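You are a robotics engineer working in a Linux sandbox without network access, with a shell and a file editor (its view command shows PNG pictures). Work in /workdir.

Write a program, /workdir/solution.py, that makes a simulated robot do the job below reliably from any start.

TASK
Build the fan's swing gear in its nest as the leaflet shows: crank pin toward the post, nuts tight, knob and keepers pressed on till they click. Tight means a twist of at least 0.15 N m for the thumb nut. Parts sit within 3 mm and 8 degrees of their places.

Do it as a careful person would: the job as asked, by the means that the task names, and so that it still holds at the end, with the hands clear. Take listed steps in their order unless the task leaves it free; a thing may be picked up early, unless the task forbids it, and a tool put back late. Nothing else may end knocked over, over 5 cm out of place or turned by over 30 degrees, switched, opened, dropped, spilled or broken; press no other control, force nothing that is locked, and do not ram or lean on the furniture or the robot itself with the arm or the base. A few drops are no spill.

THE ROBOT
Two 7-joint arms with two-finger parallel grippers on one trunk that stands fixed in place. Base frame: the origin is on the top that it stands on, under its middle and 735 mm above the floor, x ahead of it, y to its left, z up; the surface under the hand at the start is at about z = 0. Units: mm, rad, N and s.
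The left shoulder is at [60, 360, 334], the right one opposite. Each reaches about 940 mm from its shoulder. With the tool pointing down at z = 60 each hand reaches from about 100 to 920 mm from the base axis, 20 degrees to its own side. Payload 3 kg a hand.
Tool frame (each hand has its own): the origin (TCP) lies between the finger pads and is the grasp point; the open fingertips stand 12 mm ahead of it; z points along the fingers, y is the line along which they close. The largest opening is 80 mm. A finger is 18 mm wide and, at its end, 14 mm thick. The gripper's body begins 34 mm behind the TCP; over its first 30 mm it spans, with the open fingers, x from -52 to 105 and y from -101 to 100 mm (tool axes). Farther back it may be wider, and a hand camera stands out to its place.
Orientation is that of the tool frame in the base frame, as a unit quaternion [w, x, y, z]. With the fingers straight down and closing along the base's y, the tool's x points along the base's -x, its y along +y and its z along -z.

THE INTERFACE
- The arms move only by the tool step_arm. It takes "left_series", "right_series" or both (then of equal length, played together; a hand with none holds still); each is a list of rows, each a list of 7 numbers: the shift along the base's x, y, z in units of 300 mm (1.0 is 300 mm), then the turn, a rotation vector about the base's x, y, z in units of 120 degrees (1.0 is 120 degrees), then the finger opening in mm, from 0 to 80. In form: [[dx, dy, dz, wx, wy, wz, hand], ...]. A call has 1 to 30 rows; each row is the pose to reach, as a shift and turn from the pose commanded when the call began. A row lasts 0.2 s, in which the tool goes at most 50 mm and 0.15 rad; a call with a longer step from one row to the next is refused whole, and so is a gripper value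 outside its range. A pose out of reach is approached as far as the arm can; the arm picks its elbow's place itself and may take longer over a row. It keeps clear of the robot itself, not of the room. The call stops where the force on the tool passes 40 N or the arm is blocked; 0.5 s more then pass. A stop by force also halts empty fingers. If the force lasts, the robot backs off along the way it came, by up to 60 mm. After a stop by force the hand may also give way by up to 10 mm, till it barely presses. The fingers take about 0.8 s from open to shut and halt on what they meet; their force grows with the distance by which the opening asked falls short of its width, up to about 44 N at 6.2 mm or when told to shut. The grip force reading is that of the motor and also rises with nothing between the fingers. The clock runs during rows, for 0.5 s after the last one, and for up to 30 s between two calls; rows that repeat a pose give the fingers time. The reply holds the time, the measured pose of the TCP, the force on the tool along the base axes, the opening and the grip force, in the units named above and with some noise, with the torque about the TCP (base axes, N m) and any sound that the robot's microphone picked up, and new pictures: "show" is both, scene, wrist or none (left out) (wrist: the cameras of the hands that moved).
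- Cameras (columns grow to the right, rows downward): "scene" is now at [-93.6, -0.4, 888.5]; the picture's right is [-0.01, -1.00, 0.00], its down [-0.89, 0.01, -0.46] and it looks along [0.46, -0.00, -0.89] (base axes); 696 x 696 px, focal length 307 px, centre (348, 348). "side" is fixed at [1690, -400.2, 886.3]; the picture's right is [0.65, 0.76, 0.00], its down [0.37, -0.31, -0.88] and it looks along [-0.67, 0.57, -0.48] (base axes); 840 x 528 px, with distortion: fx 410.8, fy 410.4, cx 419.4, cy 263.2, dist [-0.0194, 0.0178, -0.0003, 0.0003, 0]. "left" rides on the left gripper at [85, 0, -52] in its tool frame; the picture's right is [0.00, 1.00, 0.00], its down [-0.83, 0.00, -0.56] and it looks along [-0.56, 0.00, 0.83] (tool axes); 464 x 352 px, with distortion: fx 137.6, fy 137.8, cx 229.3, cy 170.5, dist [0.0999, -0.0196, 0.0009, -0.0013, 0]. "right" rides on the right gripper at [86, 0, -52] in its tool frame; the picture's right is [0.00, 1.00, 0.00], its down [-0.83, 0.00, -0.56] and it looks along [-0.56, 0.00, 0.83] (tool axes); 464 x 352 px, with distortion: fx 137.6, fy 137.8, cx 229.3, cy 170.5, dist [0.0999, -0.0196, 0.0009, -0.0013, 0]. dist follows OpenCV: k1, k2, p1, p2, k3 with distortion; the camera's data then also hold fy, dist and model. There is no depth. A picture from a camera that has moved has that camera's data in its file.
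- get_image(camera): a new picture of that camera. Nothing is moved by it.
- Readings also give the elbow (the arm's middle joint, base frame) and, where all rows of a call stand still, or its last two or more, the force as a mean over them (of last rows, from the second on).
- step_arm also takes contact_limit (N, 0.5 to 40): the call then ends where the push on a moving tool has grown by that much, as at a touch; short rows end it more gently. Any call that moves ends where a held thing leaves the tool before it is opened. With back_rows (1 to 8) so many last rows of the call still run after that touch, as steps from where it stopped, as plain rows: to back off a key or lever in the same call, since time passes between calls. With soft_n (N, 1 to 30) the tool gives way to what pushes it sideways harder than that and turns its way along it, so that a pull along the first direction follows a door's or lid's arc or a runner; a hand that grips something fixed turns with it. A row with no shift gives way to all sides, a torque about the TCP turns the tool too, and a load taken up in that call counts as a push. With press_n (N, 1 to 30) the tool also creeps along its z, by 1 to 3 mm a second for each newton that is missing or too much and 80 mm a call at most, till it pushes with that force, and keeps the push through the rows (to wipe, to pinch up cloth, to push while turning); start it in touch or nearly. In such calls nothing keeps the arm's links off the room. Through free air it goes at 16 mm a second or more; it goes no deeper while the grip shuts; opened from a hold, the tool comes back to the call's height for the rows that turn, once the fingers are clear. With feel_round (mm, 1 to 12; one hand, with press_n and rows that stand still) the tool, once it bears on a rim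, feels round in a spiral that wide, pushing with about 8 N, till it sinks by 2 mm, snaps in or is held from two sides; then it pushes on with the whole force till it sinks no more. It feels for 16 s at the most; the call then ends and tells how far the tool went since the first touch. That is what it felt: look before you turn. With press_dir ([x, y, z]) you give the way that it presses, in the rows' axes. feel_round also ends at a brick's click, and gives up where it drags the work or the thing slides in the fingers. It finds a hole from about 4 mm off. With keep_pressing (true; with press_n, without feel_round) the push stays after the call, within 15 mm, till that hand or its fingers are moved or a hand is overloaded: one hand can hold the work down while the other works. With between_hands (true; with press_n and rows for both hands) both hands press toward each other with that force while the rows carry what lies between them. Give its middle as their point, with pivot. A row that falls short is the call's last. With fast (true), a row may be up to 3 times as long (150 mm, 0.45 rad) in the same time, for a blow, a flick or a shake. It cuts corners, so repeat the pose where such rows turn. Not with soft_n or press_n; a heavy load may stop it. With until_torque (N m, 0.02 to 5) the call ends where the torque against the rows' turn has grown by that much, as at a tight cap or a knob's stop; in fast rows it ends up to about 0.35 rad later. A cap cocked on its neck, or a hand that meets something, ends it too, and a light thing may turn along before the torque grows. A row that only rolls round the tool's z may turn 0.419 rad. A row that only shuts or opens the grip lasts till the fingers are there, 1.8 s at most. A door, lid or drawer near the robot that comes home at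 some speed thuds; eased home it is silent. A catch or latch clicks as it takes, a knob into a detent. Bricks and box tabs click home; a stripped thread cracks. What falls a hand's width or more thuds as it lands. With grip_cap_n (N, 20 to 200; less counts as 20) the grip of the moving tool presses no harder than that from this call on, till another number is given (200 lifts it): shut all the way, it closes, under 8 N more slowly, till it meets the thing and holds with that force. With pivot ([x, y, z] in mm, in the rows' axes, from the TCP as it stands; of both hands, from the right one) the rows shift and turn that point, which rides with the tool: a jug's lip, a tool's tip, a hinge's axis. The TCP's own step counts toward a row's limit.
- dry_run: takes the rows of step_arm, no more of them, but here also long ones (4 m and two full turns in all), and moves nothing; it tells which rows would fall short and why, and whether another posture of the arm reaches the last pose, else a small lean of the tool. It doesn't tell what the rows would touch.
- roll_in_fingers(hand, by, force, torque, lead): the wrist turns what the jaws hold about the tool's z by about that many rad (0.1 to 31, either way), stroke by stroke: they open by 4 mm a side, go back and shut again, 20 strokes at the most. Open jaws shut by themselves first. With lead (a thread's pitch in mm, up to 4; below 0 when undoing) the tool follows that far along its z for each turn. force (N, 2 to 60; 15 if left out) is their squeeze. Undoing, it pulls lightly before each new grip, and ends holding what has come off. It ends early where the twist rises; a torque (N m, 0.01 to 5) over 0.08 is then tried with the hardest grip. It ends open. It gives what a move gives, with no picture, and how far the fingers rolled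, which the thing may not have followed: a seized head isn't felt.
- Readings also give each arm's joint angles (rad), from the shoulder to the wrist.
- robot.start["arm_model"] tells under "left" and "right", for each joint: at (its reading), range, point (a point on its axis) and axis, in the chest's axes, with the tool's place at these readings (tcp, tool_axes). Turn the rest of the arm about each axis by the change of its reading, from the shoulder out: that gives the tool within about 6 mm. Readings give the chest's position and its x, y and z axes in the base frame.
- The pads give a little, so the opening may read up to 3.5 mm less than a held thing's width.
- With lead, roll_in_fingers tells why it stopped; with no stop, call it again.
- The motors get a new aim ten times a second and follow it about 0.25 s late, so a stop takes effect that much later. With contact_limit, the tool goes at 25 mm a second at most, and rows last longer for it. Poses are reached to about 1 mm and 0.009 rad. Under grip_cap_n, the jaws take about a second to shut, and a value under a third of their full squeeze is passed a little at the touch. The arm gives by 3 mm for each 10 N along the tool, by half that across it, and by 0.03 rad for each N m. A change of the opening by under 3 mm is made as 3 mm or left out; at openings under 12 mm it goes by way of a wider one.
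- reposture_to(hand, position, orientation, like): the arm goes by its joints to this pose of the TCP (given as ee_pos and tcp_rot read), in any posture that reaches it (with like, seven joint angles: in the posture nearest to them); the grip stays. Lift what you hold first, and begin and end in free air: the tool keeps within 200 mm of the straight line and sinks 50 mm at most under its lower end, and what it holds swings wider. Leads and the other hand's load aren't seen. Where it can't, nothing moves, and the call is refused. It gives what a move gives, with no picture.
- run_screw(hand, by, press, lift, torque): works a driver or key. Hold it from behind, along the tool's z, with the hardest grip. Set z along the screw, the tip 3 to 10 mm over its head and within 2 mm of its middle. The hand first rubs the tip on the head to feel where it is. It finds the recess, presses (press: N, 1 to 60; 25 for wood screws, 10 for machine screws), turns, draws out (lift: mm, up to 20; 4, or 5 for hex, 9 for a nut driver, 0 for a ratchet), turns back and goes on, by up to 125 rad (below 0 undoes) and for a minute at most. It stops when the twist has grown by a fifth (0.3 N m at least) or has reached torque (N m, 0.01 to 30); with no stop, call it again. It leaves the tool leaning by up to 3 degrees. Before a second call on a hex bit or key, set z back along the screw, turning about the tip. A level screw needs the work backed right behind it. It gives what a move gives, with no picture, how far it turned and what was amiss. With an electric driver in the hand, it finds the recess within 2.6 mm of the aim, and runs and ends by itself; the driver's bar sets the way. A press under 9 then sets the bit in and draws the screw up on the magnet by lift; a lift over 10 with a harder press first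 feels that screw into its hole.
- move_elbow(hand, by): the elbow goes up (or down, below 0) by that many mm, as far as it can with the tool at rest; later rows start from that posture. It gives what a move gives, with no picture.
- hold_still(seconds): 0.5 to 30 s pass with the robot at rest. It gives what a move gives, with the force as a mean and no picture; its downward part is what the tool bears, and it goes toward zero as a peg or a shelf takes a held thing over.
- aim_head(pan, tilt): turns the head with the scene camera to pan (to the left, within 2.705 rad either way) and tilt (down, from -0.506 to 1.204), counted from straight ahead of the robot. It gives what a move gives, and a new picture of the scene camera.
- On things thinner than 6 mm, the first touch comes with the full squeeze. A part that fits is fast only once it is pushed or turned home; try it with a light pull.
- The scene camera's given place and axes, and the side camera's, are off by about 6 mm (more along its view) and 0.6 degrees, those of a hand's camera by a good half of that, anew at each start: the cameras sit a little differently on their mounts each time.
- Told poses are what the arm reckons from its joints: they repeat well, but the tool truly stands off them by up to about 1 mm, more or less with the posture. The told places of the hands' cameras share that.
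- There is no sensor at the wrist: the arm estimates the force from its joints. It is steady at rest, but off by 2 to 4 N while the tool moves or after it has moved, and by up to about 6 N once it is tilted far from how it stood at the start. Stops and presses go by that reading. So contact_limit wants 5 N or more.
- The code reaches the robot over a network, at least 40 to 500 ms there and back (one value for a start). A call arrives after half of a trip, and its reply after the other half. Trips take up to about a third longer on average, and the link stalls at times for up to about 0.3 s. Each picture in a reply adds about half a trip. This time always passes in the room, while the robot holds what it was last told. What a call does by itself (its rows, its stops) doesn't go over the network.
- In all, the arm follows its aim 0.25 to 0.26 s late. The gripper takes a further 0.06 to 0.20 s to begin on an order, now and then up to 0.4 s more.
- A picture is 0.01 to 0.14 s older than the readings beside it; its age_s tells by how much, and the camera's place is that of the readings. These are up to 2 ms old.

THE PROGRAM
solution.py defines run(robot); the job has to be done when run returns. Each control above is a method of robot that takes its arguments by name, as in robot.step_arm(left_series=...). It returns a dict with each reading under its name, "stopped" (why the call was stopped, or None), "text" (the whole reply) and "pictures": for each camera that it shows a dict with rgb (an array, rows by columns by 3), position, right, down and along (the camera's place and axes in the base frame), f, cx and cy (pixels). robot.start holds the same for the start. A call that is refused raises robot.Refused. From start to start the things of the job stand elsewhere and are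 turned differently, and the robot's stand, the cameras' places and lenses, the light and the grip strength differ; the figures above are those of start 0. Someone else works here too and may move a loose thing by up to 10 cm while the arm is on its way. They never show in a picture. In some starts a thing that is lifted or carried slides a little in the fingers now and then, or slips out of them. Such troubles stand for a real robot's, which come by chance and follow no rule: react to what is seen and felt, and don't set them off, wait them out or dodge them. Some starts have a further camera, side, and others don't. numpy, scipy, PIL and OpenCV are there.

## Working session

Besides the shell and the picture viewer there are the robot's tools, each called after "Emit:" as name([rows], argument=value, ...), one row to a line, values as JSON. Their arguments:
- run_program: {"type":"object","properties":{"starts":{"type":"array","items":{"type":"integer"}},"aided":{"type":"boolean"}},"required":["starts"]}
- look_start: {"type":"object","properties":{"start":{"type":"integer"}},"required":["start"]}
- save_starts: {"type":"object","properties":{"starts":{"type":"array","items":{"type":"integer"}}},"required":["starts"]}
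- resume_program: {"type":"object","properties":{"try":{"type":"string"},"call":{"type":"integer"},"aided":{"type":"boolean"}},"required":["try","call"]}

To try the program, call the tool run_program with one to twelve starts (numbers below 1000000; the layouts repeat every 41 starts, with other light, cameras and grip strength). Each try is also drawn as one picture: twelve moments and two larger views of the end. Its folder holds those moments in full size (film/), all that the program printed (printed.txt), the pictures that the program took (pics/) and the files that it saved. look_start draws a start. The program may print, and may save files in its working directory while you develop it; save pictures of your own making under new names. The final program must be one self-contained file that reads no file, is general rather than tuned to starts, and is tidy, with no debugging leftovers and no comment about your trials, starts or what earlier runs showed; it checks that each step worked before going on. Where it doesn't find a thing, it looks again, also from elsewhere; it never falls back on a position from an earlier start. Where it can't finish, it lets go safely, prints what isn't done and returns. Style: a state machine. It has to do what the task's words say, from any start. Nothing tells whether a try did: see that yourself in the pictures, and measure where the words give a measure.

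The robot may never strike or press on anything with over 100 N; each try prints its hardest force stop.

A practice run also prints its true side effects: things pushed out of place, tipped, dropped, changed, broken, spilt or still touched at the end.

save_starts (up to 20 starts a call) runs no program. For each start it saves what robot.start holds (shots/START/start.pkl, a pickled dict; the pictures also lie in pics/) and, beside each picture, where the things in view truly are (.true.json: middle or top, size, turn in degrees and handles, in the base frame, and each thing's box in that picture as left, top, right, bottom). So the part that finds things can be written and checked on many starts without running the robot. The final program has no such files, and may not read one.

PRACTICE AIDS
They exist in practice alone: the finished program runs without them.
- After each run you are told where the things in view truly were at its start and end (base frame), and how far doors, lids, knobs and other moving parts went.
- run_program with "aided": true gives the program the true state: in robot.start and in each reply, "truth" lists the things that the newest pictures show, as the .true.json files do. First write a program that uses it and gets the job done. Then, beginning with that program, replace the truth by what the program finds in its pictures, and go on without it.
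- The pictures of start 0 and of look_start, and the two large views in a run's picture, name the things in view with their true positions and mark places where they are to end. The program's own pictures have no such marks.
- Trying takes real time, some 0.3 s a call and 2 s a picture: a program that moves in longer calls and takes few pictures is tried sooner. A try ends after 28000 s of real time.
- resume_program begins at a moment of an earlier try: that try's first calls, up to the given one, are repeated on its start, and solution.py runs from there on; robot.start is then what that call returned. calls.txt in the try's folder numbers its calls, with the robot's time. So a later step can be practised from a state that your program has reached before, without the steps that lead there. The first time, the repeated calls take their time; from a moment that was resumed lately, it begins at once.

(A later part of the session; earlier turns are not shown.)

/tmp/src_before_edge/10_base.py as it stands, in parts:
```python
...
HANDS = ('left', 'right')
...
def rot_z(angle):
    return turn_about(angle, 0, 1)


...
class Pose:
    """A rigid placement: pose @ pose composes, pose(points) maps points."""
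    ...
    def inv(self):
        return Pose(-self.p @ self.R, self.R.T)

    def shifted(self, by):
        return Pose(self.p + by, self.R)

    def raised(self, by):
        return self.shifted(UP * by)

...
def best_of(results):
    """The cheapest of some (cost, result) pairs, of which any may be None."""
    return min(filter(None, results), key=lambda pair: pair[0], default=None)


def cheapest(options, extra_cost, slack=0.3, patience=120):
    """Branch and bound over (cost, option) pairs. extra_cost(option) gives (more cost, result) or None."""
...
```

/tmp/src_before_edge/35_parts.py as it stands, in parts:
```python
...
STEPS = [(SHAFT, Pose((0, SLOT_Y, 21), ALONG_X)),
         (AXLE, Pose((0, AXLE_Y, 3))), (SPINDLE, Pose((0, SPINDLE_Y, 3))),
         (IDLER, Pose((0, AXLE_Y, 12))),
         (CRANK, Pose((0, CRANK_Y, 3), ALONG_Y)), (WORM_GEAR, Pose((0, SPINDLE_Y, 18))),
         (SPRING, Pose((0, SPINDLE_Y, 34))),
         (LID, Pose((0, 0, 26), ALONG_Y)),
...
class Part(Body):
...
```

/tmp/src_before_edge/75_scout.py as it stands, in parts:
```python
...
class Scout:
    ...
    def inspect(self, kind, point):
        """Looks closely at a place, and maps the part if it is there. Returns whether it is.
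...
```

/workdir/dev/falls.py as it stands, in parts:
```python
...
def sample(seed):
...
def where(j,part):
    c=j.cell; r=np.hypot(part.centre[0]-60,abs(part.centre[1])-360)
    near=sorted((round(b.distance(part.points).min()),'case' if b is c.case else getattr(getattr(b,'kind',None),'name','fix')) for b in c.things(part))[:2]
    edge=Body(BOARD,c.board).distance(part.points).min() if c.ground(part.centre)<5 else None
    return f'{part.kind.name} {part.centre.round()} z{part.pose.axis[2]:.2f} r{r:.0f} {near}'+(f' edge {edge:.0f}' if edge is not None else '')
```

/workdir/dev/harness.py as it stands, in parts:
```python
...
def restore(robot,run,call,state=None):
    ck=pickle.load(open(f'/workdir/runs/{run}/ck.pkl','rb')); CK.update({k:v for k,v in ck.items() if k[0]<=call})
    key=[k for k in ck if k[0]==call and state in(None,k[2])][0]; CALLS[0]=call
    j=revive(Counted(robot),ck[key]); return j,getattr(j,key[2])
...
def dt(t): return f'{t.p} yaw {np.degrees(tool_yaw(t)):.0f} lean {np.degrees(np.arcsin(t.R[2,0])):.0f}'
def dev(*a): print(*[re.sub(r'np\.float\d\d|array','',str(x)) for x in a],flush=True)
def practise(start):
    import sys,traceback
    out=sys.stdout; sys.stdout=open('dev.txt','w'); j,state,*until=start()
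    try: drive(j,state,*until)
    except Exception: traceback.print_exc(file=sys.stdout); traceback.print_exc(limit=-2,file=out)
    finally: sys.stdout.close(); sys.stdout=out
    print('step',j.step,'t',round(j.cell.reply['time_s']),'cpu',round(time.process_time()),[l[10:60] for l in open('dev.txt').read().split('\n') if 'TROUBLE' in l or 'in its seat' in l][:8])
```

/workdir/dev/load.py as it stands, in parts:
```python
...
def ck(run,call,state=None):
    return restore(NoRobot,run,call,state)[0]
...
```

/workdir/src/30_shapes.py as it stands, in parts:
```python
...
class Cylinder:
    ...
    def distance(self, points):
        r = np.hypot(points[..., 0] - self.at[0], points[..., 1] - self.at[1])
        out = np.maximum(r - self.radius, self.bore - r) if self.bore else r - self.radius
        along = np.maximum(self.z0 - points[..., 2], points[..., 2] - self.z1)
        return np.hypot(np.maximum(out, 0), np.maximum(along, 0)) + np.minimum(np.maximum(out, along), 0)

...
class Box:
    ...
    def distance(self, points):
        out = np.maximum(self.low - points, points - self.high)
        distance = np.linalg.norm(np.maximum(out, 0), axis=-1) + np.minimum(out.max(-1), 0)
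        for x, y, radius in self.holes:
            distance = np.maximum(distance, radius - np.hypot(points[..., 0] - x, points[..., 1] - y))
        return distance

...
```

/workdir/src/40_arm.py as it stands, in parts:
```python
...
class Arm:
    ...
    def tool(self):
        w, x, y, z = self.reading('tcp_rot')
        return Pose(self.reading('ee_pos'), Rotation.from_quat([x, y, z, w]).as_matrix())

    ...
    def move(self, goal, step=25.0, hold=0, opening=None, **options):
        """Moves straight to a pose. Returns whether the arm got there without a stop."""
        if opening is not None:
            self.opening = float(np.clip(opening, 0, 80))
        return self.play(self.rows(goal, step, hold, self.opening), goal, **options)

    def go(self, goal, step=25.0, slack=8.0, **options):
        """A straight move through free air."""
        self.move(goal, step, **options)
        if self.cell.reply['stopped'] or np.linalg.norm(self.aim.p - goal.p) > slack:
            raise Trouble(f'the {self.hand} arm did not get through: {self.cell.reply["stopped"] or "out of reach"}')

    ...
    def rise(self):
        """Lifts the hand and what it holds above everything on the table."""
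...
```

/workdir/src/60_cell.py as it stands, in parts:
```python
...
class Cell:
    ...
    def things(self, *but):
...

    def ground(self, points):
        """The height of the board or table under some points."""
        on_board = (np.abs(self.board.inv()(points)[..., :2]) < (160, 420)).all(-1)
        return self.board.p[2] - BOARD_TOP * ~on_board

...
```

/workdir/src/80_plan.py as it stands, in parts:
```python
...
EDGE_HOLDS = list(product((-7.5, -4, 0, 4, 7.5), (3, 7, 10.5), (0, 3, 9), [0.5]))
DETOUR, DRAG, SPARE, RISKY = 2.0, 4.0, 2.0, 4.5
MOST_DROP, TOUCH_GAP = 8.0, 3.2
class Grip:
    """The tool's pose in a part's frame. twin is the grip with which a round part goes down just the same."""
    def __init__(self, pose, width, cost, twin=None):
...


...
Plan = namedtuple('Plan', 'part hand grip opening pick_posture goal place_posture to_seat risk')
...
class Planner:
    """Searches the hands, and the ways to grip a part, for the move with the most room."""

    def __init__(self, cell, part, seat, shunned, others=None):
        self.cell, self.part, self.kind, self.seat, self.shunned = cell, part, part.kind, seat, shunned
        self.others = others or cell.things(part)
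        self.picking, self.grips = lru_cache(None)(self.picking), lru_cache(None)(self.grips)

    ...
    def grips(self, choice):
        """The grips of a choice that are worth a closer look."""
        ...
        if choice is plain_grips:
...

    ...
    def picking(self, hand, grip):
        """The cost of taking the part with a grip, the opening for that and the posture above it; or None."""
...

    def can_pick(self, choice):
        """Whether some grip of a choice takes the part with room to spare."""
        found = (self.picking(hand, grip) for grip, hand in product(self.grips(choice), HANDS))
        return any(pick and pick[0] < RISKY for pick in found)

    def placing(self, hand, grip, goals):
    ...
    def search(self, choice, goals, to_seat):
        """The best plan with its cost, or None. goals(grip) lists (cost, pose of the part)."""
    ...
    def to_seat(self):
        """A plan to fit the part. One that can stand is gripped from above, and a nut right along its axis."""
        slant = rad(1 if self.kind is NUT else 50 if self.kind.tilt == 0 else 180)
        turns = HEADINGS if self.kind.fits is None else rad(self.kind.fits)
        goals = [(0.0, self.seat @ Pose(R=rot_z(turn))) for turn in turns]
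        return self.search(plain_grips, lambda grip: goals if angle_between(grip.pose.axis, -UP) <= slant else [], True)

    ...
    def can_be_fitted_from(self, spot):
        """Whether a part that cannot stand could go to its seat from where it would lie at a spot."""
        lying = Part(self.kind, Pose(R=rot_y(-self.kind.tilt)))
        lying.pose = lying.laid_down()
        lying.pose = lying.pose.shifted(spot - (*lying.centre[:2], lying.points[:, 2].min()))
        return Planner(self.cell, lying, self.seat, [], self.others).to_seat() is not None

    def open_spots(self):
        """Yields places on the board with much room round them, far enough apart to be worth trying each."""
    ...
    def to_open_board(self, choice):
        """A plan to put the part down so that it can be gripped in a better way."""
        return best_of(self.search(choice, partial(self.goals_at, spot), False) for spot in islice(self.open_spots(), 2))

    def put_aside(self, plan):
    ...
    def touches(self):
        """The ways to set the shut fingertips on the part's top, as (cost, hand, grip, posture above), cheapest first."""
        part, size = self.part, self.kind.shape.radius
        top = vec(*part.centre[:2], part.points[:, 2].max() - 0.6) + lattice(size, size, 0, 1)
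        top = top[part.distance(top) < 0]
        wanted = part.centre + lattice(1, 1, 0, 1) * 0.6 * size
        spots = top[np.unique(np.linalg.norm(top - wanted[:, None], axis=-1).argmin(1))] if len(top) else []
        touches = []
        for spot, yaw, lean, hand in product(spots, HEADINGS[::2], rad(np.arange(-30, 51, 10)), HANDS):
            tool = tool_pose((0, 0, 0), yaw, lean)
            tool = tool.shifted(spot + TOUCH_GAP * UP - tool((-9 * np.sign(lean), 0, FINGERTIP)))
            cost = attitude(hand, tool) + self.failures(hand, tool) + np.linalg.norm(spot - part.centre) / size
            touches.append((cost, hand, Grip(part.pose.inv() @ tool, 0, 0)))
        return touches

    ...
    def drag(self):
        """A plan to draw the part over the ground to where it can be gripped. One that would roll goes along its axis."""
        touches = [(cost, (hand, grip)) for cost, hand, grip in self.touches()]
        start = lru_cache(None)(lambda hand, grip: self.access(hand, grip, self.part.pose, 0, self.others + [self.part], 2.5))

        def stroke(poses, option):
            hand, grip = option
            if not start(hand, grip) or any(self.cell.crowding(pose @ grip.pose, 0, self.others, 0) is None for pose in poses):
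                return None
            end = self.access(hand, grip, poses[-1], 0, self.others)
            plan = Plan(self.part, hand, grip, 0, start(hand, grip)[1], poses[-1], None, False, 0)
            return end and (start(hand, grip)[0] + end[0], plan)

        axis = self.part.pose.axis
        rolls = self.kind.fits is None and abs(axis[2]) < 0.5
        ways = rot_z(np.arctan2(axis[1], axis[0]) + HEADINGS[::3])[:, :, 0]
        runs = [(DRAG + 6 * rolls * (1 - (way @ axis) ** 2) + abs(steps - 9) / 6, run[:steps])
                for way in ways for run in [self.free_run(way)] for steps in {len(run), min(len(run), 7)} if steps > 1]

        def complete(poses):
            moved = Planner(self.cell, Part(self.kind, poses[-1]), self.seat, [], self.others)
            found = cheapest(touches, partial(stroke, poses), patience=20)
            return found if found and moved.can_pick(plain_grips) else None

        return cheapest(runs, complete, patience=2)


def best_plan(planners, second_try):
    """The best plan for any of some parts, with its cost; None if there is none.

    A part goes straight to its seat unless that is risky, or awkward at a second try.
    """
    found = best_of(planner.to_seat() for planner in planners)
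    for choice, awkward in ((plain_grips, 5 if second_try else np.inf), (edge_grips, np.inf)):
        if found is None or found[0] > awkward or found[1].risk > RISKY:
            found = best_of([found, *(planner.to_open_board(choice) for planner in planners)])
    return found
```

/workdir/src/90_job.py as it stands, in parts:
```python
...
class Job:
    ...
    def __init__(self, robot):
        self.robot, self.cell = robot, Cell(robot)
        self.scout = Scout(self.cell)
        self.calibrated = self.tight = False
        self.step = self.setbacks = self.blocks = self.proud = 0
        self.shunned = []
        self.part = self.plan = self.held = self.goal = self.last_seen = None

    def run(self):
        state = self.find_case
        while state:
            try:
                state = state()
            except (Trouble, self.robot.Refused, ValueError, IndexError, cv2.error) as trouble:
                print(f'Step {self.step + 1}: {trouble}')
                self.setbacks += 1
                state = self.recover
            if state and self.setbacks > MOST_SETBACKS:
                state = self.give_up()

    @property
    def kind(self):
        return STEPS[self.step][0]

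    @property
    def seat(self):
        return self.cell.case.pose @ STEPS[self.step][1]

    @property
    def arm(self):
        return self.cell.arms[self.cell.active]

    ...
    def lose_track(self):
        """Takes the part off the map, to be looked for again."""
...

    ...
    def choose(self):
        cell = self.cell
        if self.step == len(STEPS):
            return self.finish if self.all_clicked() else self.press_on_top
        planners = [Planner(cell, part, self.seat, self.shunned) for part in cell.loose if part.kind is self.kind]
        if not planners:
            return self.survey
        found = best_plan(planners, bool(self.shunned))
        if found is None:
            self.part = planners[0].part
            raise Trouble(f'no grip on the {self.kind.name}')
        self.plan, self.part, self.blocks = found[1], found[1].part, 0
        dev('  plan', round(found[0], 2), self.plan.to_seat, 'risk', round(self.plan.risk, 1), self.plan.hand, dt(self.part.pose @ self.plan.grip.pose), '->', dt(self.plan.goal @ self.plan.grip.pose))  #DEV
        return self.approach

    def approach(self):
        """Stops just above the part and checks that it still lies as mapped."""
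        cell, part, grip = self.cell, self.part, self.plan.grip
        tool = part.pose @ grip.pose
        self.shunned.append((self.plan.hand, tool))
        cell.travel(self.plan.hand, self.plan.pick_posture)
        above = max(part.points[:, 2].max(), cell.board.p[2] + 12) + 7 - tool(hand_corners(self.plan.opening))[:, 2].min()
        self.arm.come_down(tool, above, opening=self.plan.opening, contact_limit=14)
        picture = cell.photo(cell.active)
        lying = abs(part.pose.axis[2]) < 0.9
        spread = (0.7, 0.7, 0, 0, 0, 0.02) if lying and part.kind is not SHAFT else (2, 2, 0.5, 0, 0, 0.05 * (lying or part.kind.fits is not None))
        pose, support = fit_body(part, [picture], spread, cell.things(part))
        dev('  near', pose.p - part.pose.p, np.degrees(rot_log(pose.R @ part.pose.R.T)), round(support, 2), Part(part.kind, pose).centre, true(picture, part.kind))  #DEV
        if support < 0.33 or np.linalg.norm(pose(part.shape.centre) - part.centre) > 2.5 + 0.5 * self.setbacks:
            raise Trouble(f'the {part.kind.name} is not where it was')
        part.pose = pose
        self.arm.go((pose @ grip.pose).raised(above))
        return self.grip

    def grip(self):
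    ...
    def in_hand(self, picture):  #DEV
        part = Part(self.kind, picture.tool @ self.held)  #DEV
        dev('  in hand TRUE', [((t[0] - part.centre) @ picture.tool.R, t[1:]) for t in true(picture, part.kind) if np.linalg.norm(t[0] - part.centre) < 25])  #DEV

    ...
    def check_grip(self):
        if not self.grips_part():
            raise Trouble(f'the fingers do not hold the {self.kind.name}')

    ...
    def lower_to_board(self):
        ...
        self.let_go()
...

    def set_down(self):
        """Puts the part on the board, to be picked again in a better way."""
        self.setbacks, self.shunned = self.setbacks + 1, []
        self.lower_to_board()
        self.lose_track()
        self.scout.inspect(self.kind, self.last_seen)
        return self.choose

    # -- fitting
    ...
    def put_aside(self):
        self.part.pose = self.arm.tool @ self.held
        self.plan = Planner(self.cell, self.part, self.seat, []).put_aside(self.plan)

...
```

```bash
cd /workdir; cat src/40_arm.py; cat dev/falls.py dev/harness.py dev/run_drop.py
```

```text
# ---------------------------------------------------------------- moving the arms

REST = vec(0.1, -0.35, 0, 2.05, 0, 1.45, 0)
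WITHDRAWN = vec(0.3, -0.55, 0, 1.4, 0, 1.9, 0)
# The robot keeps its arms out of these spheres round its mast and the backs of its two feet.
KEEP_OUT = np.vstack([np.linspace((0, 0, 0), (-110, 0, 900), 19), (10, 0, 40), (0, 360, 73), (0, -360, 73)])
KEEP_OUT_RADII = np.r_[np.full(19, 44.0), 70.0, 103.0, 103.0]
FOOT_RADIUS, FOOT_HEIGHT = 104.0, 165.0
OWN_GAP, OTHER_GAP, LEAST_ROOM = 30.0, 51.0, -6.0
ROOM_GAPS = np.where(np.arange(len(RADII)) < HAND_FROM, 24.0, 12.0)
SAFE_HEIGHT, LOW_HEIGHT = 100.0, 30.0


def foot_gap(spheres, radii):
    outside = np.hypot(spheres[..., 0] - SHOULDER[0], np.abs(spheres[..., 1]) + SHOULDER[1]) - FOOT_RADIUS
    return (np.hypot(np.maximum(outside, 0), np.maximum(spheres[..., 2] - FOOT_HEIGHT, 0)) - radii).min(-1)


class Arm:
    """One arm: straight moves, changes of posture, and what room it has for them."""

    def __init__(self, cell, hand):
        self.cell, self.robot, self.hand = cell, cell.robot, hand
        self.aim = self.tool
        self.opening = 80.0
        self.load = np.zeros((0, 3))

    def reading(self, name):
        return self.cell.reply[f'{self.hand}_{name}']

    @property
    def tool(self):
        w, x, y, z = self.reading('tcp_rot')
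        return Pose(self.reading('ee_pos'), Rotation.from_quat([x, y, z, w]).as_matrix())

    @property
    def q(self):
        return vec(*self.reading('joint angles'))

    @property
    def width(self):
        return self.reading('grip_width')

    @property
    def force(self):  #DEV
        return vec(*self.reading('ft_force'))  #DEV
  #DEV
    @property  #DEV
    def twist(self):
        return self.reading('moment')[2]

    @property
    def other(self):
        return self.cell.arms[OTHER[self.hand]]

    # -- room

    def room(self, q, other_q=None):
        """What is left, in mm, beyond the gaps to be kept from the robot, the wall and the leaflet."""
        q = np.atleast_2d(q)
        spheres = arm_spheres(self.hand, q)
        far, far_radii = spheres[:, WRIST_FROM:], RADII[WRIST_FROM:]
        moving, radii = spheres[:, ELBOW_FROM - 8:], RADII[ELBOW_FROM - 8:]
        other = arm_spheres(OTHER[self.hand], self.other.q if other_q is None else other_q)
        gaps = [sphere_gap(spheres[:, :ELBOW_FROM], RADII[:ELBOW_FROM], far, far_radii) - OWN_GAP,
                sphere_gap(moving, radii, other, RADII) - OTHER_GAP,
                sphere_gap(moving, radii, KEEP_OUT, KEEP_OUT_RADII), foot_gap(far, far_radii),
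                (self.cell.surroundings(moving) - radii - ROOM_GAPS[ELBOW_FROM - 8:]).min(1),
                (spheres[:, ELBOW_FROM:HAND_FROM, 2] - RADII[ELBOW_FROM:HAND_FROM]).min(1) - 60]
        return np.min(gaps, 0)

    def room_alone(self, q):
        return self.room(q, WITHDRAWN)

    def awkwardness(self, q, room):
        """Low for postures with the elbow up, far from joint ends, obstacles and a stretched arm."""
        q = np.atleast_2d(q)
        margins = np.minimum(q - JOINT_LOW, JOINT_HIGH - q)
        sideways = np.abs(link_frames(q)['upper'][1][:, 2, 1])
        return (3 * sideways + 0.25 * np.abs(q[:, 2]) + 0.25 * np.abs(q[:, 4]) + 1.5 * (np.abs(q[:, 4]) > 1.5) + 0.05 * np.abs(q[:, 6] + 0.8)
                + 3 * np.maximum(1 - margins / 0.25, 0).sum(1) + 2 * np.maximum(1 - room / 25, 0)
                + 3 * np.maximum(1.1 - q[:, 3], 0))

    def outward(self, tool):
        return unit((tool.p - SHOULDER * MIRROR[self.hand]) * (1, 1, 0))

    def way_up(self, q, tool, rise):
        """The tool poses that lead up from a posture, and the posture at their end; None if there is no way.

        Close to its own foot the arm has to swerve outward, or set the hand upright, once it is above the low parts.
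        """
        swerves = [[tool.raised(LOW_HEIGHT), Pose(tool.p + UP * rise + self.outward(tool) * by, R)]
                   for R, by in product((tool.R, tool_pose(tool.p, tool_yaw(tool)).R), (35, 70))]
        least_room = min(self.room_alone(q)[0] - 2, -4)
        for way in [[tool.raised(rise)]] + (swerves if rise > LOW_HEIGHT else []):
            path = [q]
            for pose in way:
                path = None if path is None else follow(self.hand, path[-1], pose)
                if path is not None and (joint_margin(path).min() < 0.015 or self.room_alone(path).min() < least_room):
                    path = None
            if path is not None:
                return way, path[-1]
        return None

    def posture_for(self, tool, rise=0.0):
        """The handiest way to come down to a pose from `rise` above it: (cost, posture up there), or None."""
        q = postures(self.hand, tool, 0.08)
        q = q[(joint_margin(q) > 0.04) & (q[:, 3] > 0.65) & (np.abs(q[:, 2]) < 1.7)]
        if not len(q):
            return None
        room = self.room_alone(q)
        cost = self.awkwardness(q, room) + 0.12 * np.linalg.norm(q - self.q, axis=1)
        cost += np.select([room > 0, room > LEAST_ROOM], [0, 9 - room], np.inf)
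        found = self.way_up(q[cost.argmin()], tool, rise) if np.isfinite(cost.min()) else None
        return found and (max(cost.min() - 0.6, 0) + 0.5 * (len(found[0]) - 1), found[1])

    # -- straight moves

    def rows(self, goal, step, hold, opening):
        shift, turn = goal.p - self.aim.p, rot_log(goal.R @ self.aim.R.T)
        count = int(np.clip(np.ceil(max(np.linalg.norm(shift) / step, np.linalg.norm(turn) / 0.12)), 1, 30 - hold))
        parts = np.minimum(np.arange(1, count + hold + 1) / count, 1)
        return [[*(shift * s / 300).tolist(), *(turn * s / np.radians(120)).tolist(), float(opening)] for s in parts]

    def play(self, rows, goal, **options):
        reply = self.cell.note(self.robot.step_arm(**{f'{self.hand}_series': rows}, **options))
        arrived = not reply['stopped'] and 'out of reach' not in reply['text']
        self.aim = goal if arrived and 'press_n' not in options else self.tool
        return arrived

    def move(self, goal, step=25.0, hold=0, opening=None, **options):
        """Moves straight to a pose. Returns whether the arm got there without a stop."""
        if opening is not None:
            self.opening = float(np.clip(opening, 0, 80))
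        return self.play(self.rows(goal, step, hold, self.opening), goal, **options)

    def go(self, goal, step=25.0, slack=8.0, **options):
        """A straight move through free air."""
        self.move(goal, step, **options)
        if self.cell.reply['stopped'] or np.linalg.norm(self.aim.p - goal.p) > slack:
            raise Trouble(f'the {self.hand} arm did not get through: {self.cell.reply["stopped"] or "out of reach"}')

    def set_opening(self, opening):
        self.move(self.aim, opening=opening)

    def turn(self, angle, about, **options):
        """Turns the tool round an upright line, anticlockwise from above."""
        pieces = int(abs(angle) / 1.5) + 1
        for _ in range(pieces):
            if not self.move(self.aim.turned(rot_z(angle / pieces), about), hold=2, **options):
                break

    def wind_back(self, stroke, about):
        """Turns the wrist back far enough for a clockwise stroke."""
        middle = (JOINT_LOW[6] + JOINT_HIGH[6]) / 2
        self.turn(max(stroke / 2 - (middle - self.q[6]) * MIRROR[self.hand][1], 0), about)

    def press(self, force, rows, **options):
        self.move(self.aim, hold=rows, press_n=force, press_dir=[0, 0, -1], **options)

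    def roll(self, angle, torque, lead):
        """Turns what the fingers hold along a thread. Returns the angle, and whether the twist rose to the torque."""
        reply = self.cell.note(self.robot.roll_in_fingers(hand=self.hand, by=angle, force=20, torque=torque, lead=lead))
        self.aim, self.opening = self.tool, self.width
        return reply.get('fingers rolled', 0), 'twist' in (reply['stopped'] or '')

    # -- changes of posture

    def outline(self, q):
        """Points round the hand and what it holds, for one or many postures."""
        p, R = forward(self.hand, q)
        points = np.vstack([self.load, hand_corners(self.opening)])
        return p[..., None, :] + points @ np.swapaxes(R, -1, -2)

    def lowest(self, q):
        return self.outline(q)[..., 2].min(-1)

    def is_free(self, q):
        return q[3] > 0.7 and joint_margin(q) > 0.05 and self.lowest(q) >= SAFE_HEIGHT and self.room(q)[0] >= 0

    def swing_is_free(self, a, b):
        """Whether the joints can run evenly from a to b with the hand and its load above the parts."""
        path = np.linspace(a, b, int(np.abs(b - a).max() / 0.06) + 3)
        p = forward(self.hand, path)[0]
        if np.linalg.norm(np.cross(p - p[0], unit(p[-1] - p[0])), axis=1).max() > 180:
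            return False
        low = self.lowest(path)
        if p[:, 2].min() < p[[0, -1], 2].min() - 35 or low.min() < min(SAFE_HEIGHT, low[0], low[-1]) - 6:
            return False
        room = self.room(path)
        return room.min() >= min(0, room[0], room[-1]) - 3

    def route(self, goal):
        """A chain of free swings to a posture, with as small a detour as can be found."""
        if self.swing_is_free(self.q, goal):
            return [goal]
        random = np.random.default_rng(0)
        for size in np.linspace(0.1, 0.8, 150):
            q = self.q + (goal - self.q) * random.uniform(0.25, 0.75)
            q = q + size * ((REST - q) * random.random(7) + random.normal(0, 0.15, 7))
            if self.is_free(q) and self.swing_is_free(self.q, q) and self.swing_is_free(q, goal):
                return [q, goal]
        return self.long_route(goal, random)

    def long_route(self, goal, random):
        """A chain of free swings, found by growing a random tree from each end."""
        trees = [[[self.q]], [[goal]]]
        for attempt in range(3000):
            own, other = trees[attempt % 2], trees[1 - attempt % 2]
            chain = own[random.integers(len(own))]
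            toward = REST if random.random() < 0.6 else other[random.integers(len(other))][-1]
            q = chain[-1] + (toward - chain[-1]) * random.random() * (random.random(7) < 0.7)
            q = np.clip(q + random.normal(0, random.choice([0.05, 0.2, 0.5]), 7), JOINT_LOW + 0.1, JOINT_HIGH - 0.1)
            if self.is_free(q) and self.swing_is_free(chain[-1], q):
                own.append(chain + [q])
                match = min(other, key=lambda branch: np.linalg.norm(branch[-1] - q))
                if self.swing_is_free(q, match[-1]):
                    whole = own[-1] + match[::-1]
                    return self.shortened(whole[::-1] if attempt % 2 else whole)
        raise Trouble(f'no way for the {self.hand} arm')

    def shortened(self, chain):
        stops, at = [], 0
        while at < len(chain) - 1:
            at = next((i for i in range(len(chain) - 1, at + 1, -1) if self.swing_is_free(chain[at], chain[i])), at + 1)
            stops.append(chain[at])
        return stops

    def swing_straight(self, q):
        """One even run of the joints. Where room is scarce the robot takes it only in pieces or as a straight move."""
        p, R = forward(self.hand, q)
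        x, y, z, w = Rotation.from_matrix(R).as_quat().tolist()
        try:
            reply = self.cell.note(self.robot.reposture_to(
                hand=self.hand, position=p.tolist(), orientation=[w, x, y, z], like=q.tolist()))
        except self.robot.Refused:
            if np.abs(q - self.q).max() < 0.4 and np.linalg.norm(p - self.tool.p) < 130:
                return self.go(Pose(p, R))
            self.swing_straight((self.q + q) / 2)
            return self.swing_straight(q)
        self.aim = self.tool if reply['stopped'] else Pose(p, R)
        if reply['stopped']:
            raise Trouble(f'the {self.hand} arm was stopped: {reply["stopped"]}')

    def swing(self, goal, slack=0.03):
        """Goes by the joints to a posture."""
        if np.abs(goal - self.q).max() > slack:
            for q in self.route(goal):
                self.swing_straight(q)

    def rise(self):
        """Lifts the hand and what it holds above everything on the table."""
        missing = SAFE_HEIGHT - self.lowest(self.q)
        if missing > 3:
            top, found = self.aim.raised(missing), self.way_up(self.q, self.aim, missing)
            for pose in found[0] if found else [top]:
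                self.go(pose, slack=np.inf)
            if top.p[2] - self.aim.p[2] > 8:
                self.go(top.shifted(70 * self.outward(top)), slack=20)

    def come_down(self, tool, above, **options):
        """Goes from the safe height to some way above a pose."""
        if np.linalg.norm((tool.p - self.aim.p)[:2]) > 15 and above < LOW_HEIGHT:
            self.go(tool.raised(LOW_HEIGHT), **options)
        self.go(tool.raised(above), 15, hold=1, **options)

    def withdraw(self):
        self.rise()
        self.swing(WITHDRAWN, 0.15)

    def travel(self, goal):
        """Goes to a posture over the table, after the other arm has made way."""
        self.other.withdraw()
        self.rise()
        self.swing(goal)
# random resting places for fallen parts, from the checkpoints of earlier runs
exec(open('/workdir/dev/load.py').read())
RUNS=[f'032_start{s}' for s in (82,95,99,91,85,83,86,94)]+[f'029_start{s}' for s in (10,46,48,49,52)]
_ck={}
def sample(seed):
    rng=np.random.default_rng(seed); run=RUNS[rng.integers(len(RUNS))]
    if run not in _ck: _ck.clear(); _ck[run]=pickle.load(open(f'/workdir/runs/{run}/ck.pkl','rb'))
    C=_ck[run]; step=int(rng.integers(14)); key=min(k for k in C if k[1]==step and k[2]=='approach')
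    j=revive(NoRobot,C[key]); c=j.cell; part=j.part; start=part.centre; kind=part.kind; j.shunned=[]
    for _ in range(2000):
        f=rng.uniform(0,0.85)**2; at=start+f*(j.seat.p-start)+rng.normal(0,25,3)
        part.pose=Pose(R=Rotation.random(random_state=rng.integers(1e9)).as_matrix())
        for _ in range(2):
            part.pose=part.laid_down()
        if kind.height>30 and abs(part.pose.axis[2])>0.95: continue
        if kind.sides and abs(part.pose.axis[2])<0.9 and rng.random()<0.8: continue
        part.pose=part.pose.shifted((at-part.centre)*(1,1,0))
        if c.by_the_edge(part) or TABLE.distance(c.board.inv()(part.points)).max()>0: continue
        part.pose=part.pose.raised(-c.height_of(part))
        if min(b.distance(part.points).min() for b in c.things(part)+c.scenery())>0.1: break
    if kind.two_ended and part.pose.axis[2]<0: part.pose=part.pose@kind.flip
    j.scout.settled(part); return j,part
def where(j,part):
    c=j.cell; r=np.hypot(part.centre[0]-60,abs(part.centre[1])-360)
    near=sorted((round(b.distance(part.points).min()),'case' if b is c.case else getattr(getattr(b,'kind',None),'name','fix')) for b in c.things(part))[:2]
    edge=Body(BOARD,c.board).distance(part.points).min() if c.ground(part.centre)<5 else None
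    return f'{part.kind.name} {part.centre.round()} z{part.pose.axis[2]:.2f} r{r:.0f} {near}'+(f' edge {edge:.0f}' if edge is not None else '')


import pickle,time,re,copy,io
np.set_printoptions(precision=2,suppress=True,linewidth=200)
DEV_SETBACKS=8;LOG=[];TRACE=[];CK={};TRUTH={};CALLS=[0]
KINDS={k.name:k for k,_ in STEPS}
TN={'gear case lid':'lid','swing link':'link','link keeper':'keeper'}
class Counted:
    def __init__(s,r): s.r=r; s.start=r.start; s.Refused=r.Refused
    def __getattr__(s,n):
        f=getattr(s.r,n)
        def g(**k):
            try: r=f(**k)
            except s.Refused as e: TRACE.append((CALLS[0],n,k,'refused '+str(e))); raise
            CALLS[0]+=1; TRACE.append((CALLS[0],n,k,{a:b for a,b in r.items() if a!='pictures'}))
            snd=[l for l in r.get('text','').split('\n') if re.search('heard|slid|slip|left the|crack',l)]
            if snd: print('   SOUND',CALLS[0],snd)
            return r
        return g
def photo(s,hand):
    r=s.robot.get_image(camera=hand); d=r['pictures'][hand]
    p=Picture(d,s.lenses[hand],s.arms[hand].width); p.n=len(LOG); p.truth=r.get('truth')
    e=dict(hand=hand,data={**d,'rgb':cv2.imencode('.png',np.asarray(d['rgb']))[1]},opening=p.opening,truth=p.truth,tag=getattr(s,'tag',''),t=s.reply['time_s'],call=CALLS[0])
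    with open('log.pkl','ab') as f: pickle.dump(e,f)
    LOG.append(0); return p
Cell.photo=photo
def pack(o):
    if isinstance(o,Pose): return ('#P',o.p,o.R)
    if isinstance(o,Part): return ('#Part',o.kind.name,pack(o.pose),{k:pack(v) for k,v in vars(o).items() if k not in('kind','pose','shape','colour')},id(o))
    if isinstance(o,Plan): return ('#Plan',{k:pack(v) for k,v in o._asdict().items()})
    if isinstance(o,Grip): return ('#G',pack(o.pose),o.width)
    if isinstance(o,Kind): return ('#K',o.name)
    if isinstance(o,Picture): return ('#None',)
    if isinstance(o,(list,tuple)): return type(o)(pack(x) for x in o)
    if isinstance(o,dict): return {k:pack(v) for k,v in o.items()}
    return o
def unpack(o,memo):
    if isinstance(o,tuple) and o and isinstance(o[0],str) and o[0][0]=='#':
        if o[0]=='#None': return None
        if o[0]=='#P': return Pose(o[1],o[2])
        if o[0]=='#K': return KINDS[o[1]]
        if o[0]=='#Part':
            if o[4] not in memo:
                memo[o[4]]=Part(KINDS[o[1]],unpack(o[2],memo)); vars(memo[o[4]]).update(unpack(o[3],memo))
            return memo[o[4]]
        if o[0]=='#G': return Grip(unpack(o[1],memo),o[2],0)
        d=unpack(o[1],memo)
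        if 'grasp' in d: d['grip']=Grip(d.pop('grasp'),d['part'].kind.width,0)
        d.setdefault('opening',d['grip'].wide); d.setdefault('risk',0)
        return Plan(**d)
    if isinstance(o,(list,tuple)): return type(o)(unpack(x,memo) for x in o)
    if isinstance(o,dict): return {k:unpack(v,memo) for k,v in o.items()}
    return o
def snapshot(j):
    c=j.cell
    return copy.deepcopy(pack(dict(job={k:v for k,v in vars(j).items() if k not in('robot','cell','scout') and not callable(v) or isinstance(v,Pose)},
        cell={k:v for k,v in vars(c).items() if k not in('robot','reply','arms','lenses','case')},case=c.case.pose,reply={k:v for k,v in c.reply.items() if k!='pictures'},
        arms={h:{k:v for k,v in vars(a).items() if k not in('cell','robot')} for h,a in c.arms.items()},lenses={h:vars(l) for h,l in c.lenses.items()})))
def revive(robot,d):
    d=unpack(d,{}); j=Job.__new__(Job); c=j.cell=Cell.__new__(Cell); j.robot=c.robot=robot
    vars(j).update(d['job']); vars(c).update(d['cell']); c.reply=d['reply']; c.case=Body(CASE,d['case']); c.arms={}; c.lenses={}
    for h in HANDS:
        a=c.arms[h]=Arm.__new__(Arm); a.cell,a.robot=c,robot; vars(a).update(d['arms'][h])
        l=c.lenses[h]=Lens.__new__(Lens); vars(l).update(d['lenses'][h])
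        if 'error' in vars(l): l.correction=nudge(vars(l).pop('error'))
    j.scout=Scout(c); return j
def restore(robot,run,call,state=None):
    ck=pickle.load(open(f'/workdir/runs/{run}/ck.pkl','rb')); CK.update({k:v for k,v in ck.items() if k[0]<=call})
    key=[k for k in ck if k[0]==call and state in(None,k[2])][0]; CALLS[0]=call
    j=revive(Counted(robot),ck[key]); return j,getattr(j,key[2])
def dump(j):
    pickle.dump(CK,open('ck.pkl','wb')); pickle.dump(TRACE,open('trace.pkl','wb'))
def drive(j,state,until=None):
    try:
        while state:
            n=state.__name__; j.cell.tag=f'{j.step} {n}'; CK[CALLS[0],j.step,n]=snapshot(j)
            print(f'[{CALLS[0]}] t={j.cell.reply["time_s"]:.0f} cpu={time.process_time():.0f} pic={len(LOG)} step {j.step} {STEPS[j.step][0].name if j.step<len(STEPS) else ""}: {n}')
            if until and until(j,n): break
            try: state=state()
            except (Trouble,j.robot.Refused) as t:
                print('  TROUBLE',j.step,t); j.setbacks+=1; state=j.recover
            if state and j.setbacks>DEV_SETBACKS: print('  TROUBLE gave up'); state=j.give_up()
    finally: dump(j)
def extra(r):
    keys=('time_s','left_','right_','chest','head','truth','picture')
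    return [l for l in r['text'].split('\n') if not l.startswith(keys)]
def true(p,kind): return [(np.array(t['centre']),t.get('yaw'),t.get('tilt')) for t in (p.truth or []) if TN.get(t['name'],t['name'])==kind.name]
def dt(t): return f'{t.p} yaw {np.degrees(tool_yaw(t)):.0f} lean {np.degrees(np.arcsin(t.R[2,0])):.0f}'
def dev(*a): print(*[re.sub(r'np\.float\d\d|array','',str(x)) for x in a],flush=True)
def practise(start):
    import sys,traceback
    out=sys.stdout; sys.stdout=open('dev.txt','w'); j,state,*until=start()
    try: drive(j,state,*until)
    except Exception: traceback.print_exc(file=sys.stdout); traceback.print_exc(limit=-2,file=out)
    finally: sys.stdout.close(); sys.stdout=out
    print('step',j.step,'t',round(j.cell.reply['time_s']),'cpu',round(time.process_time()),[l[10:60] for l in open('dev.txt').read().split('\n') if 'TROUBLE' in l or 'in its seat' in l][:8])
def drop_test(robot,DROP,last,lean=60):
    rng=np.random.default_rng(int(abs(robot.start['left_ee_pos'][0]*10)+abs(robot.start['right_ee_pos'][1]*1000)))
    done=set(); plain=Job.carry
    def carry(s):
        if s.step in DROP and s.step not in done and s.plan.to_seat:
            done.add(s.step); c=s.cell; a=s.arm; c.arms[OTHER[a.hand]].withdraw(); a.rise()
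            for i in range(60):
                f=rng.uniform(0.1,0.8); p=s.part.centre*(1-f)+s.seat.p*f+rng.normal(0,15,3); p[2]=0
                if min(b.distance(p+UP*z) for b in c.things() for z in (15,40))<18 and i<40: continue
                t=tool_pose(p,tool_yaw(a.aim),np.arcsin(a.aim.R[2,0])+rad(rng.choice([lean,-lean*0.7] if s.kind.tilt==0 else [10,-10])))
                t=t.raised(SAFE_HEIGHT-t(np.vstack([a.load,hand_corners(80)]))[:,2].min())
                r=a.posture_for(t)
                if r: break
            a.swing(r[1]); dev('  DROP',s.kind.name,dt(t)); a.set_opening(min(s.plan.grip.width+25,80)); a.set_opening(0); a.opening=0
            raise Trouble('dropped on purpose')
        return plain(s)
    Job.carry=carry
    def start():
        j=Job(Counted(robot)); return j,j.find_case,lambda j,n: j.step>last
    practise(start)
def fall_test(robot,steps):
    """drops each part, and goes on to the next once a plan to the seat is found"""
    todo=list(steps); plain=Job.approach; dropped=set(); carry=None
    def nxt(s,word):
        dev('  RESULT',s.kind.name,word,s.setbacks); todo.pop(0); s.setbacks=0; s.shunned=[]; s.part=s.last_seen=None
        if not todo: return s.finish
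        s.step=todo[0]; return s.choose
    def approach(s):
        if s.step not in steps: s.step=todo[0]; return s.choose
        if s.setbacks and s.step in dropped and s.plan.to_seat: return nxt(s,'ok')
        if s.plan.to_seat: dropped.add(s.step)
        return plain(s)
    def give_up(s):
        s.setbacks=0; s.held=None; s.arm.load=np.zeros((0,3)); s.arm.set_opening(60); s.arm.rise(); return nxt(s,'FAILED')
    Job.approach=approach; Job.give_up=give_up
    global DEV_SETBACKS; DEV_SETBACKS=6
    drop_test(robot,set(steps),99)
```

```bash
cd /workdir; rm -rf /tmp/src_before_drag; cp -r src /tmp/src_before_drag; python3 - <<'E'
import re
p='src/80_plan.py'; s=open(p).read()
s=s.replace('''    def __init__(self, cell, part, seat, shunned, others=None):
        self.cell, self.part, self.kind, self.seat, self.shunned = cell, part, part.kind, seat, shunned
''','''    def __init__(self, cell, part, shunned=(), others=None):
        self.cell, self.part, self.kind, self.shunned = cell, part, part.kind, shunned
''')
s=s.replace('''        goals = [(0.0, self.seat @ Pose(R=rot_z(turn))) for turn in turns]''','''        goals = [(0.0, self.cell.seat_for(self.kind) @ Pose(R=rot_z(turn))) for turn in turns]''')
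s=s.replace("Planner(self.cell, lying, self.seat, [], self.others)","Planner(self.cell, lying, others=self.others)")
s=s.replace("Planner(self.cell, Part(self.kind, poses[-1]), self.seat, [], self.others)","Planner(self.cell, Part(self.kind, poses[-1]), others=self.others)")
s=s.replace('''    def can_pick(self, choice):
        """Whether some grip of a choice takes the part with room to spare."""
        found = (self.picking(hand, grip) for grip, hand in product(self.grips(choice), HANDS))
        return any(pick and pick[0] < RISKY for pick in found)
''','''    def can_pick(self, choice, most=RISKY):
        """Whether some grip of a choice takes the part at less than a cost."""
        found = (self.picking(hand, grip) for grip, hand in product(self.grips(choice), HANDS))
        return any(pick and pick[0] < most for pick in found)
''')
s=s.replace('''        return best_of(self.search(choice, partial(self.goals_at, spot), False) for spot in islice(self.open_spots(), 2))
''','''        spots = islice(self.open_spots(), 2 * self.can_pick(choice, np.inf))
        return best_of(self.search(choice, partial(self.goals_at, spot), False) for spot in spots)
''')
s=s.replace('''        """The ways to set the shut fingertips on the part's top, as (cost, hand, grip, posture above), cheapest first."""''','''        """The ways to hold the shut fingertips just over the part's top, as (cost, (hand, grip))."""''')
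s=s.replace("touches.append((cost, hand, Grip(part.pose.inv() @ tool, 0, 0)))","touches.append((cost, (hand, Grip(part.pose.inv() @ tool, 0, 0))))")
s=s.replace("        touches = [(cost, (hand, grip)) for cost, hand, grip in self.touches()]\n","        touches = self.touches()\n")
s=s.replace('''        return cheapest(runs, complete, patience=2)
''','''        return cheapest(runs, complete, patience=2)

    def make_room(self):
        """A plan to put down elsewhere a loose part that keeps the hand from this one."""
        cell = self.cell
        gaps = {other: other.distance(self.part.points).min() for other in cell.loose if other is not self.part}
        for other in sorted(gaps, key=gaps.get)[:3]:
            if Planner(cell, self.part, others=cell.things(self.part, other)).can_pick(plain_grips):
                found = Planner(cell, other, self.shunned).to_open_board(plain_grips)
                if found:
                    return found[0] + CLEARING, found[1]
        return None
''')
s=s.replace("DETOUR, DRAG, SPARE, RISKY = 2.0, 4.0, 2.0, 4.5","DETOUR, DRAG, CLEARING, SPARE, RISKY = 2.0, 4.0, 4.0, 2.0, 4.5")
s=s[:s.index("def best_plan")]+'''def best_plan(planners, second_try):
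    """The best plan for any of some parts, with its cost; None if there is none.

    A part goes straight to its seat unless that is risky, or awkward at a second try.
    """
    found = best_of(planner.to_seat() for planner in planners)
    remedies = [(partial(Planner.to_open_board, choice=plain_grips), 5 if second_try else np.inf),
                (partial(Planner.to_open_board, choice=edge_grips), np.inf),
                (Planner.drag, np.inf), (Planner.make_room, np.inf)]
    for remedy, awkward in remedies:
        if found is None or found[0] > awkward or found[1].risk > RISKY:
            found = best_of([found, *map(remedy, planners)])
    return found
'''
open(p,'w').write(s)
p='src/60_cell.py'; s=open(p).read()
s=s.replace('''    def ground(self, points):''','''    def seat_for(self, kind):
        """The next free seat for a kind of part."""
        return next(self.case.pose @ seat for wanted, seat in STEPS[len(self.fitted):] if wanted is kind)

    def ground(self, points):''')
open(p,'w').write(s)
p='src/90_job.py'; s=open(p).read()
s=s.replace("Planner(cell, part, self.seat, self.shunned)","Planner(cell, part, self.shunned)")
s=s.replace("Planner(self.cell, self.part, self.seat, [])","Planner(self.cell, self.part)")
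s=s.replace('''        self.arm.go((pose @ grip.pose).raised(above))
        return self.grip
''','''        self.arm.go((pose @ grip.pose).raised(above))
        return self.grip if grip.width else self.drag
''')
s=s.replace("f'the fingers do not hold the {self.kind.name}'","f'the fingers do not hold the {self.part.kind.name}'")
s=s.replace("part = Part(self.kind, picture.tool @ self.held)  #DEV","part = Part(self.part.kind, picture.tool @ self.held)  #DEV")
s=s.replace('''        self.setbacks, self.shunned = self.setbacks + 1, []
        self.lower_to_board()
        self.lose_track()
        self.scout.inspect(self.kind, self.last_seen)
        return self.choose
''','''        self.shunned = []
        self.lower_to_board()
        return self.find_again

    def drag(self):
        """Sets the shut fingertips on the part and draws it into the open."""
        arm, part = self.arm, self.part
        arm.move((part.pose @ self.plan.grip.pose).raised(-TOUCH_GAP - 3), 1, hold=1, contact_limit=5)
        start = arm.aim.raised(-1)
        dev('  touched', arm.tool.p - (part.pose @ self.plan.grip.pose).p, arm.force)  #DEV
        arm.move(start)
        dev('  pressing', arm.tool.p - (part.pose @ self.plan.grip.pose).p, arm.force)  #DEV
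        arm.move(start.shifted((self.plan.goal.p - part.pose.p) * (1, 1, 0)), 4, hold=1, contact_limit=12)
        dev('  dragged', arm.aim.p - start.p, self.plan.goal.p - part.pose.p, arm.force)  #DEV
        part.pose = part.pose.shifted(arm.aim.p - start.p)
        arm.rise()
        return self.find_again

    def find_again(self):
        """Maps a part anew after it was moved on the board."""
        kind = self.part.kind
        self.setbacks += 1
        self.lose_track()
        self.scout.inspect(kind, self.last_seen)
        return self.survey
''')
open(p,'w').write(s)
E
cat /tmp/e1.py; cat /tmp/f2.py; cat dev/load.py
```

```text
exec(open('/workdir/dev/load.py').read())
def show(c,parts,seat,sh=[]):
    t0=time.time(); f=best_plan([Planner(c,p,seat,sh) for p in parts],bool(sh))
    if f is None: print(parts[0].kind.name,parts[0].centre,'NONE',round(time.time()-t0)); return
    p=f[1]; t=p.part.pose@p.grip.pose
    print(p.part.kind.name,p.part.centre,p.part.pose.axis,'cost',round(f[0],1),'risk',round(p.risk,1),'seat' if p.to_seat else 'board',p.hand,dt(t),'open',p.opening,'bite',round(bite(p.part.kind,p.grip),1),'foot',foot_gap(t(HAND_SPHERES),RADII[HAND_FROM:]).round(1),'grip pt',p.grip.pose.inv()(p.part.kind.grip),round(time.time()-t0),'s')
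    return p
if __name__=='__main__':
  for run,call in (('029_start41',552),('029_start13',569),('029_start17',425),('028_start10',294)):
    j=ck(run,call,'choose'); c=j.cell
    show(c,[p for p in c.loose if p.kind is j.kind],j.seat)
exec(open('/workdir/dev/falls.py').read())
seeds=[int(l.split()[0]) for l in open(sys.argv[1]) if ' plain' not in l and not (('lid' in l.split('|')[1][:5] or 'link' in l.split('|')[1][:6]) and not re.search(r'z-?1\.00',l))]
for seed in seeds:
    j,part=sample(seed); c=j.cell; pl=Planner(c,part,j.seat,[]); t0=time.time()
    if pl.can_pick(plain_grips): print(seed,'plain |',where(j,part),flush=True); continue
    e=pl.can_pick(edge_grips); t0=time.time(); f=pl.drag()
    print(seed,'edge' if e else '----','NODRAG' if not f else f'drag {f[0]:.1f} {(f[1].goal.p-part.pose.p)[:2].round()} {dt(part.pose@f[1].grip.pose).split("]")[1]}','|',where(j,part),round(time.time()-t0),flush=True)
import glob,pickle,sys,time
for f in sorted(glob.glob('/workdir/src/*.py')): exec(compile(open(f).read(),f,'exec'))
sys.path.insert(0,'/workdir/dev')
import view as V
np.set_printoptions(precision=2,suppress=True,linewidth=200)
def q2R(q): return Rotation.from_quat([q[1],q[2],q[3],q[0]]).as_matrix()
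def overlay(p,B,half,n=400,centre=None,gain=1.1,dots=True):
    p.rgb; c=p.camera; d={**p.data,'position':c.p,'right':c.R[:,0],'down':c.R[:,1],'along':c.R[:,2]}
    Bs=B if isinstance(B,list) else [B]
    im,f=V.vcam(d,Bs[0].centre if centre is None else centre,half,n,gain)
    for b in Bs if dots else ():
        for u in f(b.pose(p.visible_edges(b,[o for o in Bs if o is not b])[0])): cv2.circle(im,tuple(np.clip((u*16),-1e6,1e6).astype(int).tolist()),10,(255,0,255),-1,cv2.LINE_AA,4)
    return im[:n,:n]
exec(open('/workdir/dev/harness.py').read())
class NoRobot:
    start=None; Refused=Exception
def ck(run,call,state=None):
    return restore(NoRobot,run,call,state)[0]
def entries(run):
    f=open(f'/workdir/runs/{run}/log.pkl','rb')
    while f.peek(1):
        e=pickle.load(f)
        if isinstance(e,list): yield from e
        else: yield e
class Lazy(Picture):
    def __init__(s,data,lens,opening):
        s.data,s.lens,s.opening=data,lens,opening; s.told=camera_pose(data); s.tool=s.told@lens.on_tool.inv()
    @cached_property
    def rgb(s):
        if s.data['rgb'].ndim<3: s.data['rgb']=cv2.imdecode(s.data['rgb'],1)
        return np.asarray(s.data['rgb'],np.float32)
def pics(run,j):
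    out=[]
    for e in entries(run):
        p=Lazy(e['data'],j.cell.lenses[e['hand']],e['opening']); p.truth,p.tag,p.hand,p.call=e['truth'],e['tag'],e['hand'],e['call']; p.n=len(out); out.append(p)
    for l in j.cell.lenses.values():
        if 'board_chroma' not in vars(l): l.board_chroma=np.median(np.vstack([j.cell.bare_board(p) for p in out if p.lens is l and p.tag in('cal','survey')] or [np.array([[.16,-.31]])]),0)
    return out
def dt(t): return f'{t.p} yaw {np.degrees(tool_yaw(t)):.0f} lean {np.degrees(np.arcsin(t.R[2,0])):.0f}'
def last(run):
    c=pickle.load(open(f'/workdir/runs/{run}/ck.pkl','rb')); k=max(c); return revive(NoRobot,c[k])
```

```bash
cd /workdir; cat > /tmp/e3.py <<'E'
exec(open('/workdir/dev/falls.py').read())
def show(c,parts,sh=[]):
    t0=time.time(); f=best_plan([Planner(c,p,sh) for p in parts],bool(sh))
    if f is None: print('    NONE',round(time.time()-t0),flush=True); return
    p=f[1]; t=p.part.pose@p.grip.pose
    print('   ',p.part.kind.name,'cost',round(f[0],1),'risk',round(p.risk,1),'seat' if p.to_seat else 'board' if p.grip.width else 'drag',p.hand,dt(t),'open',p.opening,'->',Part(p.part.kind,p.goal).centre,round(time.time()-t0),'s',flush=True)
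    return p
if __name__=='__main__':
  for a in sys.argv[1:]:
    if a=='97':
        j=ck('032_start97',192,'choose'); part=[p for p in j.cell.loose if p.kind is j.kind][0]
    else: j,part=sample(int(a))
    print(a,where(j,part)); show(j.cell,[part])
E
(timeout 560 python3 /tmp/e3.py 97 162 214 > /tmp/o1 2>&1 &  timeout 560 python3 /tmp/e3.py 552 167 583 > /tmp/o2 2>&1; wait); cat /tmp/o1 /tmp/o2
```

```text
97 idler axle [317. 180.  15.] z0.00 r314 [(11, 'crank gear'), (25, 'fix')]
    idler axle cost 16.7 risk 0 drag right [305.84 186.84  34.9 ] yaw 40 lean 40 open 0 -> [344.02 202.82  14.63] 27 s
162 idler axle [232. 376.  15.] z0.00 r173 [(15, 'fix'), (16, 'crank gear')]
    crank gear cost 9.1 risk 0.5 board left [272.92 399.61  60.19] yaw -2 lean 37 open 33 -> [411.04 360.    38.67] 69 s
214 idler axle [308. 323.  15.] z0.00 r251 [(16, 'crank gear'), (19, 'fix')]
    crank gear cost 8.5 risk 0.3 board left [341.1  311.83  60.27] yaw -36 lean 37 open 33 -> [430.24 169.8   38.77] 66 s
552 idler axle [311. 304.  15.] z-0.00 r257 [(11, 'crank gear'), (11, 'fix')]
    crank gear cost 8.5 risk 0.3 board left [341.1  311.83  60.27] yaw -36 lean 37 open 33 -> [430.24 169.8   38.77] 87 s
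167 idler axle [301. 324.  14.] z-0.00 r243 [(3, 'fix'), (9, 'crank gear')]
    crank gear cost 8.4 risk 0.3 board left [325.83 326.47  59.99] yaw -40 lean 38 open 33 -> [459.88 250.12  38.48] 66 s
583 idler axle [186. 337.  15.] z0.00 r128 [(13, 'fix'), (24, 'clutch spindle')]
    clutch spindle cost 12.0 risk 0.4 board right [224.17 298.32  58.17] yaw 150 lean -45 open 19 -> [219.65 -49.55  22.49] 50 s
```

```bash
cd /workdir; python3 - <<'E'
p='src/80_plan.py'; s=open(p).read()
s=s.replace('''            plan = Plan(self.part, hand, grip, 0, start(hand, grip)[1], poses[-1], None, False, 0)
            return end and (start(hand, grip)[0] + end[0], plan)
''','''            risk, posture = start(hand, grip)
            return end and (risk + end[0], Plan(self.part, hand, grip, 0, posture, poses[-1], None, False, risk))
''')
open(p,'w').write(s)
E
python3 /tmp/e3.py 97; cat mk.sh; cat dev/run_full.py
./mk.sh <<'E'
def run(robot):
    Planner.make_room=lambda s: None
    def start():
        j,state=restore(robot,'032_start97',192,'choose'); return j,state,lambda j,n: j.step>1
    practise(start)
E
```

```text
97 idler axle [317. 180.  15.] z0.00 r314 [(11, 'crank gear'), (25, 'fix')]
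    crank gear cost 8.3 risk 0.3 board right [326.09 154.83  60.97] yaw 40 lean 22 open 33 -> [440.76 200.73  38.68] 79 s
#!/bin/bash
# builds the practice solution: sources + harness + the run() given on stdin
cd /workdir; cat src/*.py dev/harness.py > solution.py; cat >> solution.py; python3 -c "import ast;ast.parse(open('solution.py').read())"
def run(robot):
    def start():
        j=Job(Counted(robot)); return j,j.find_case
    practise(start)
```

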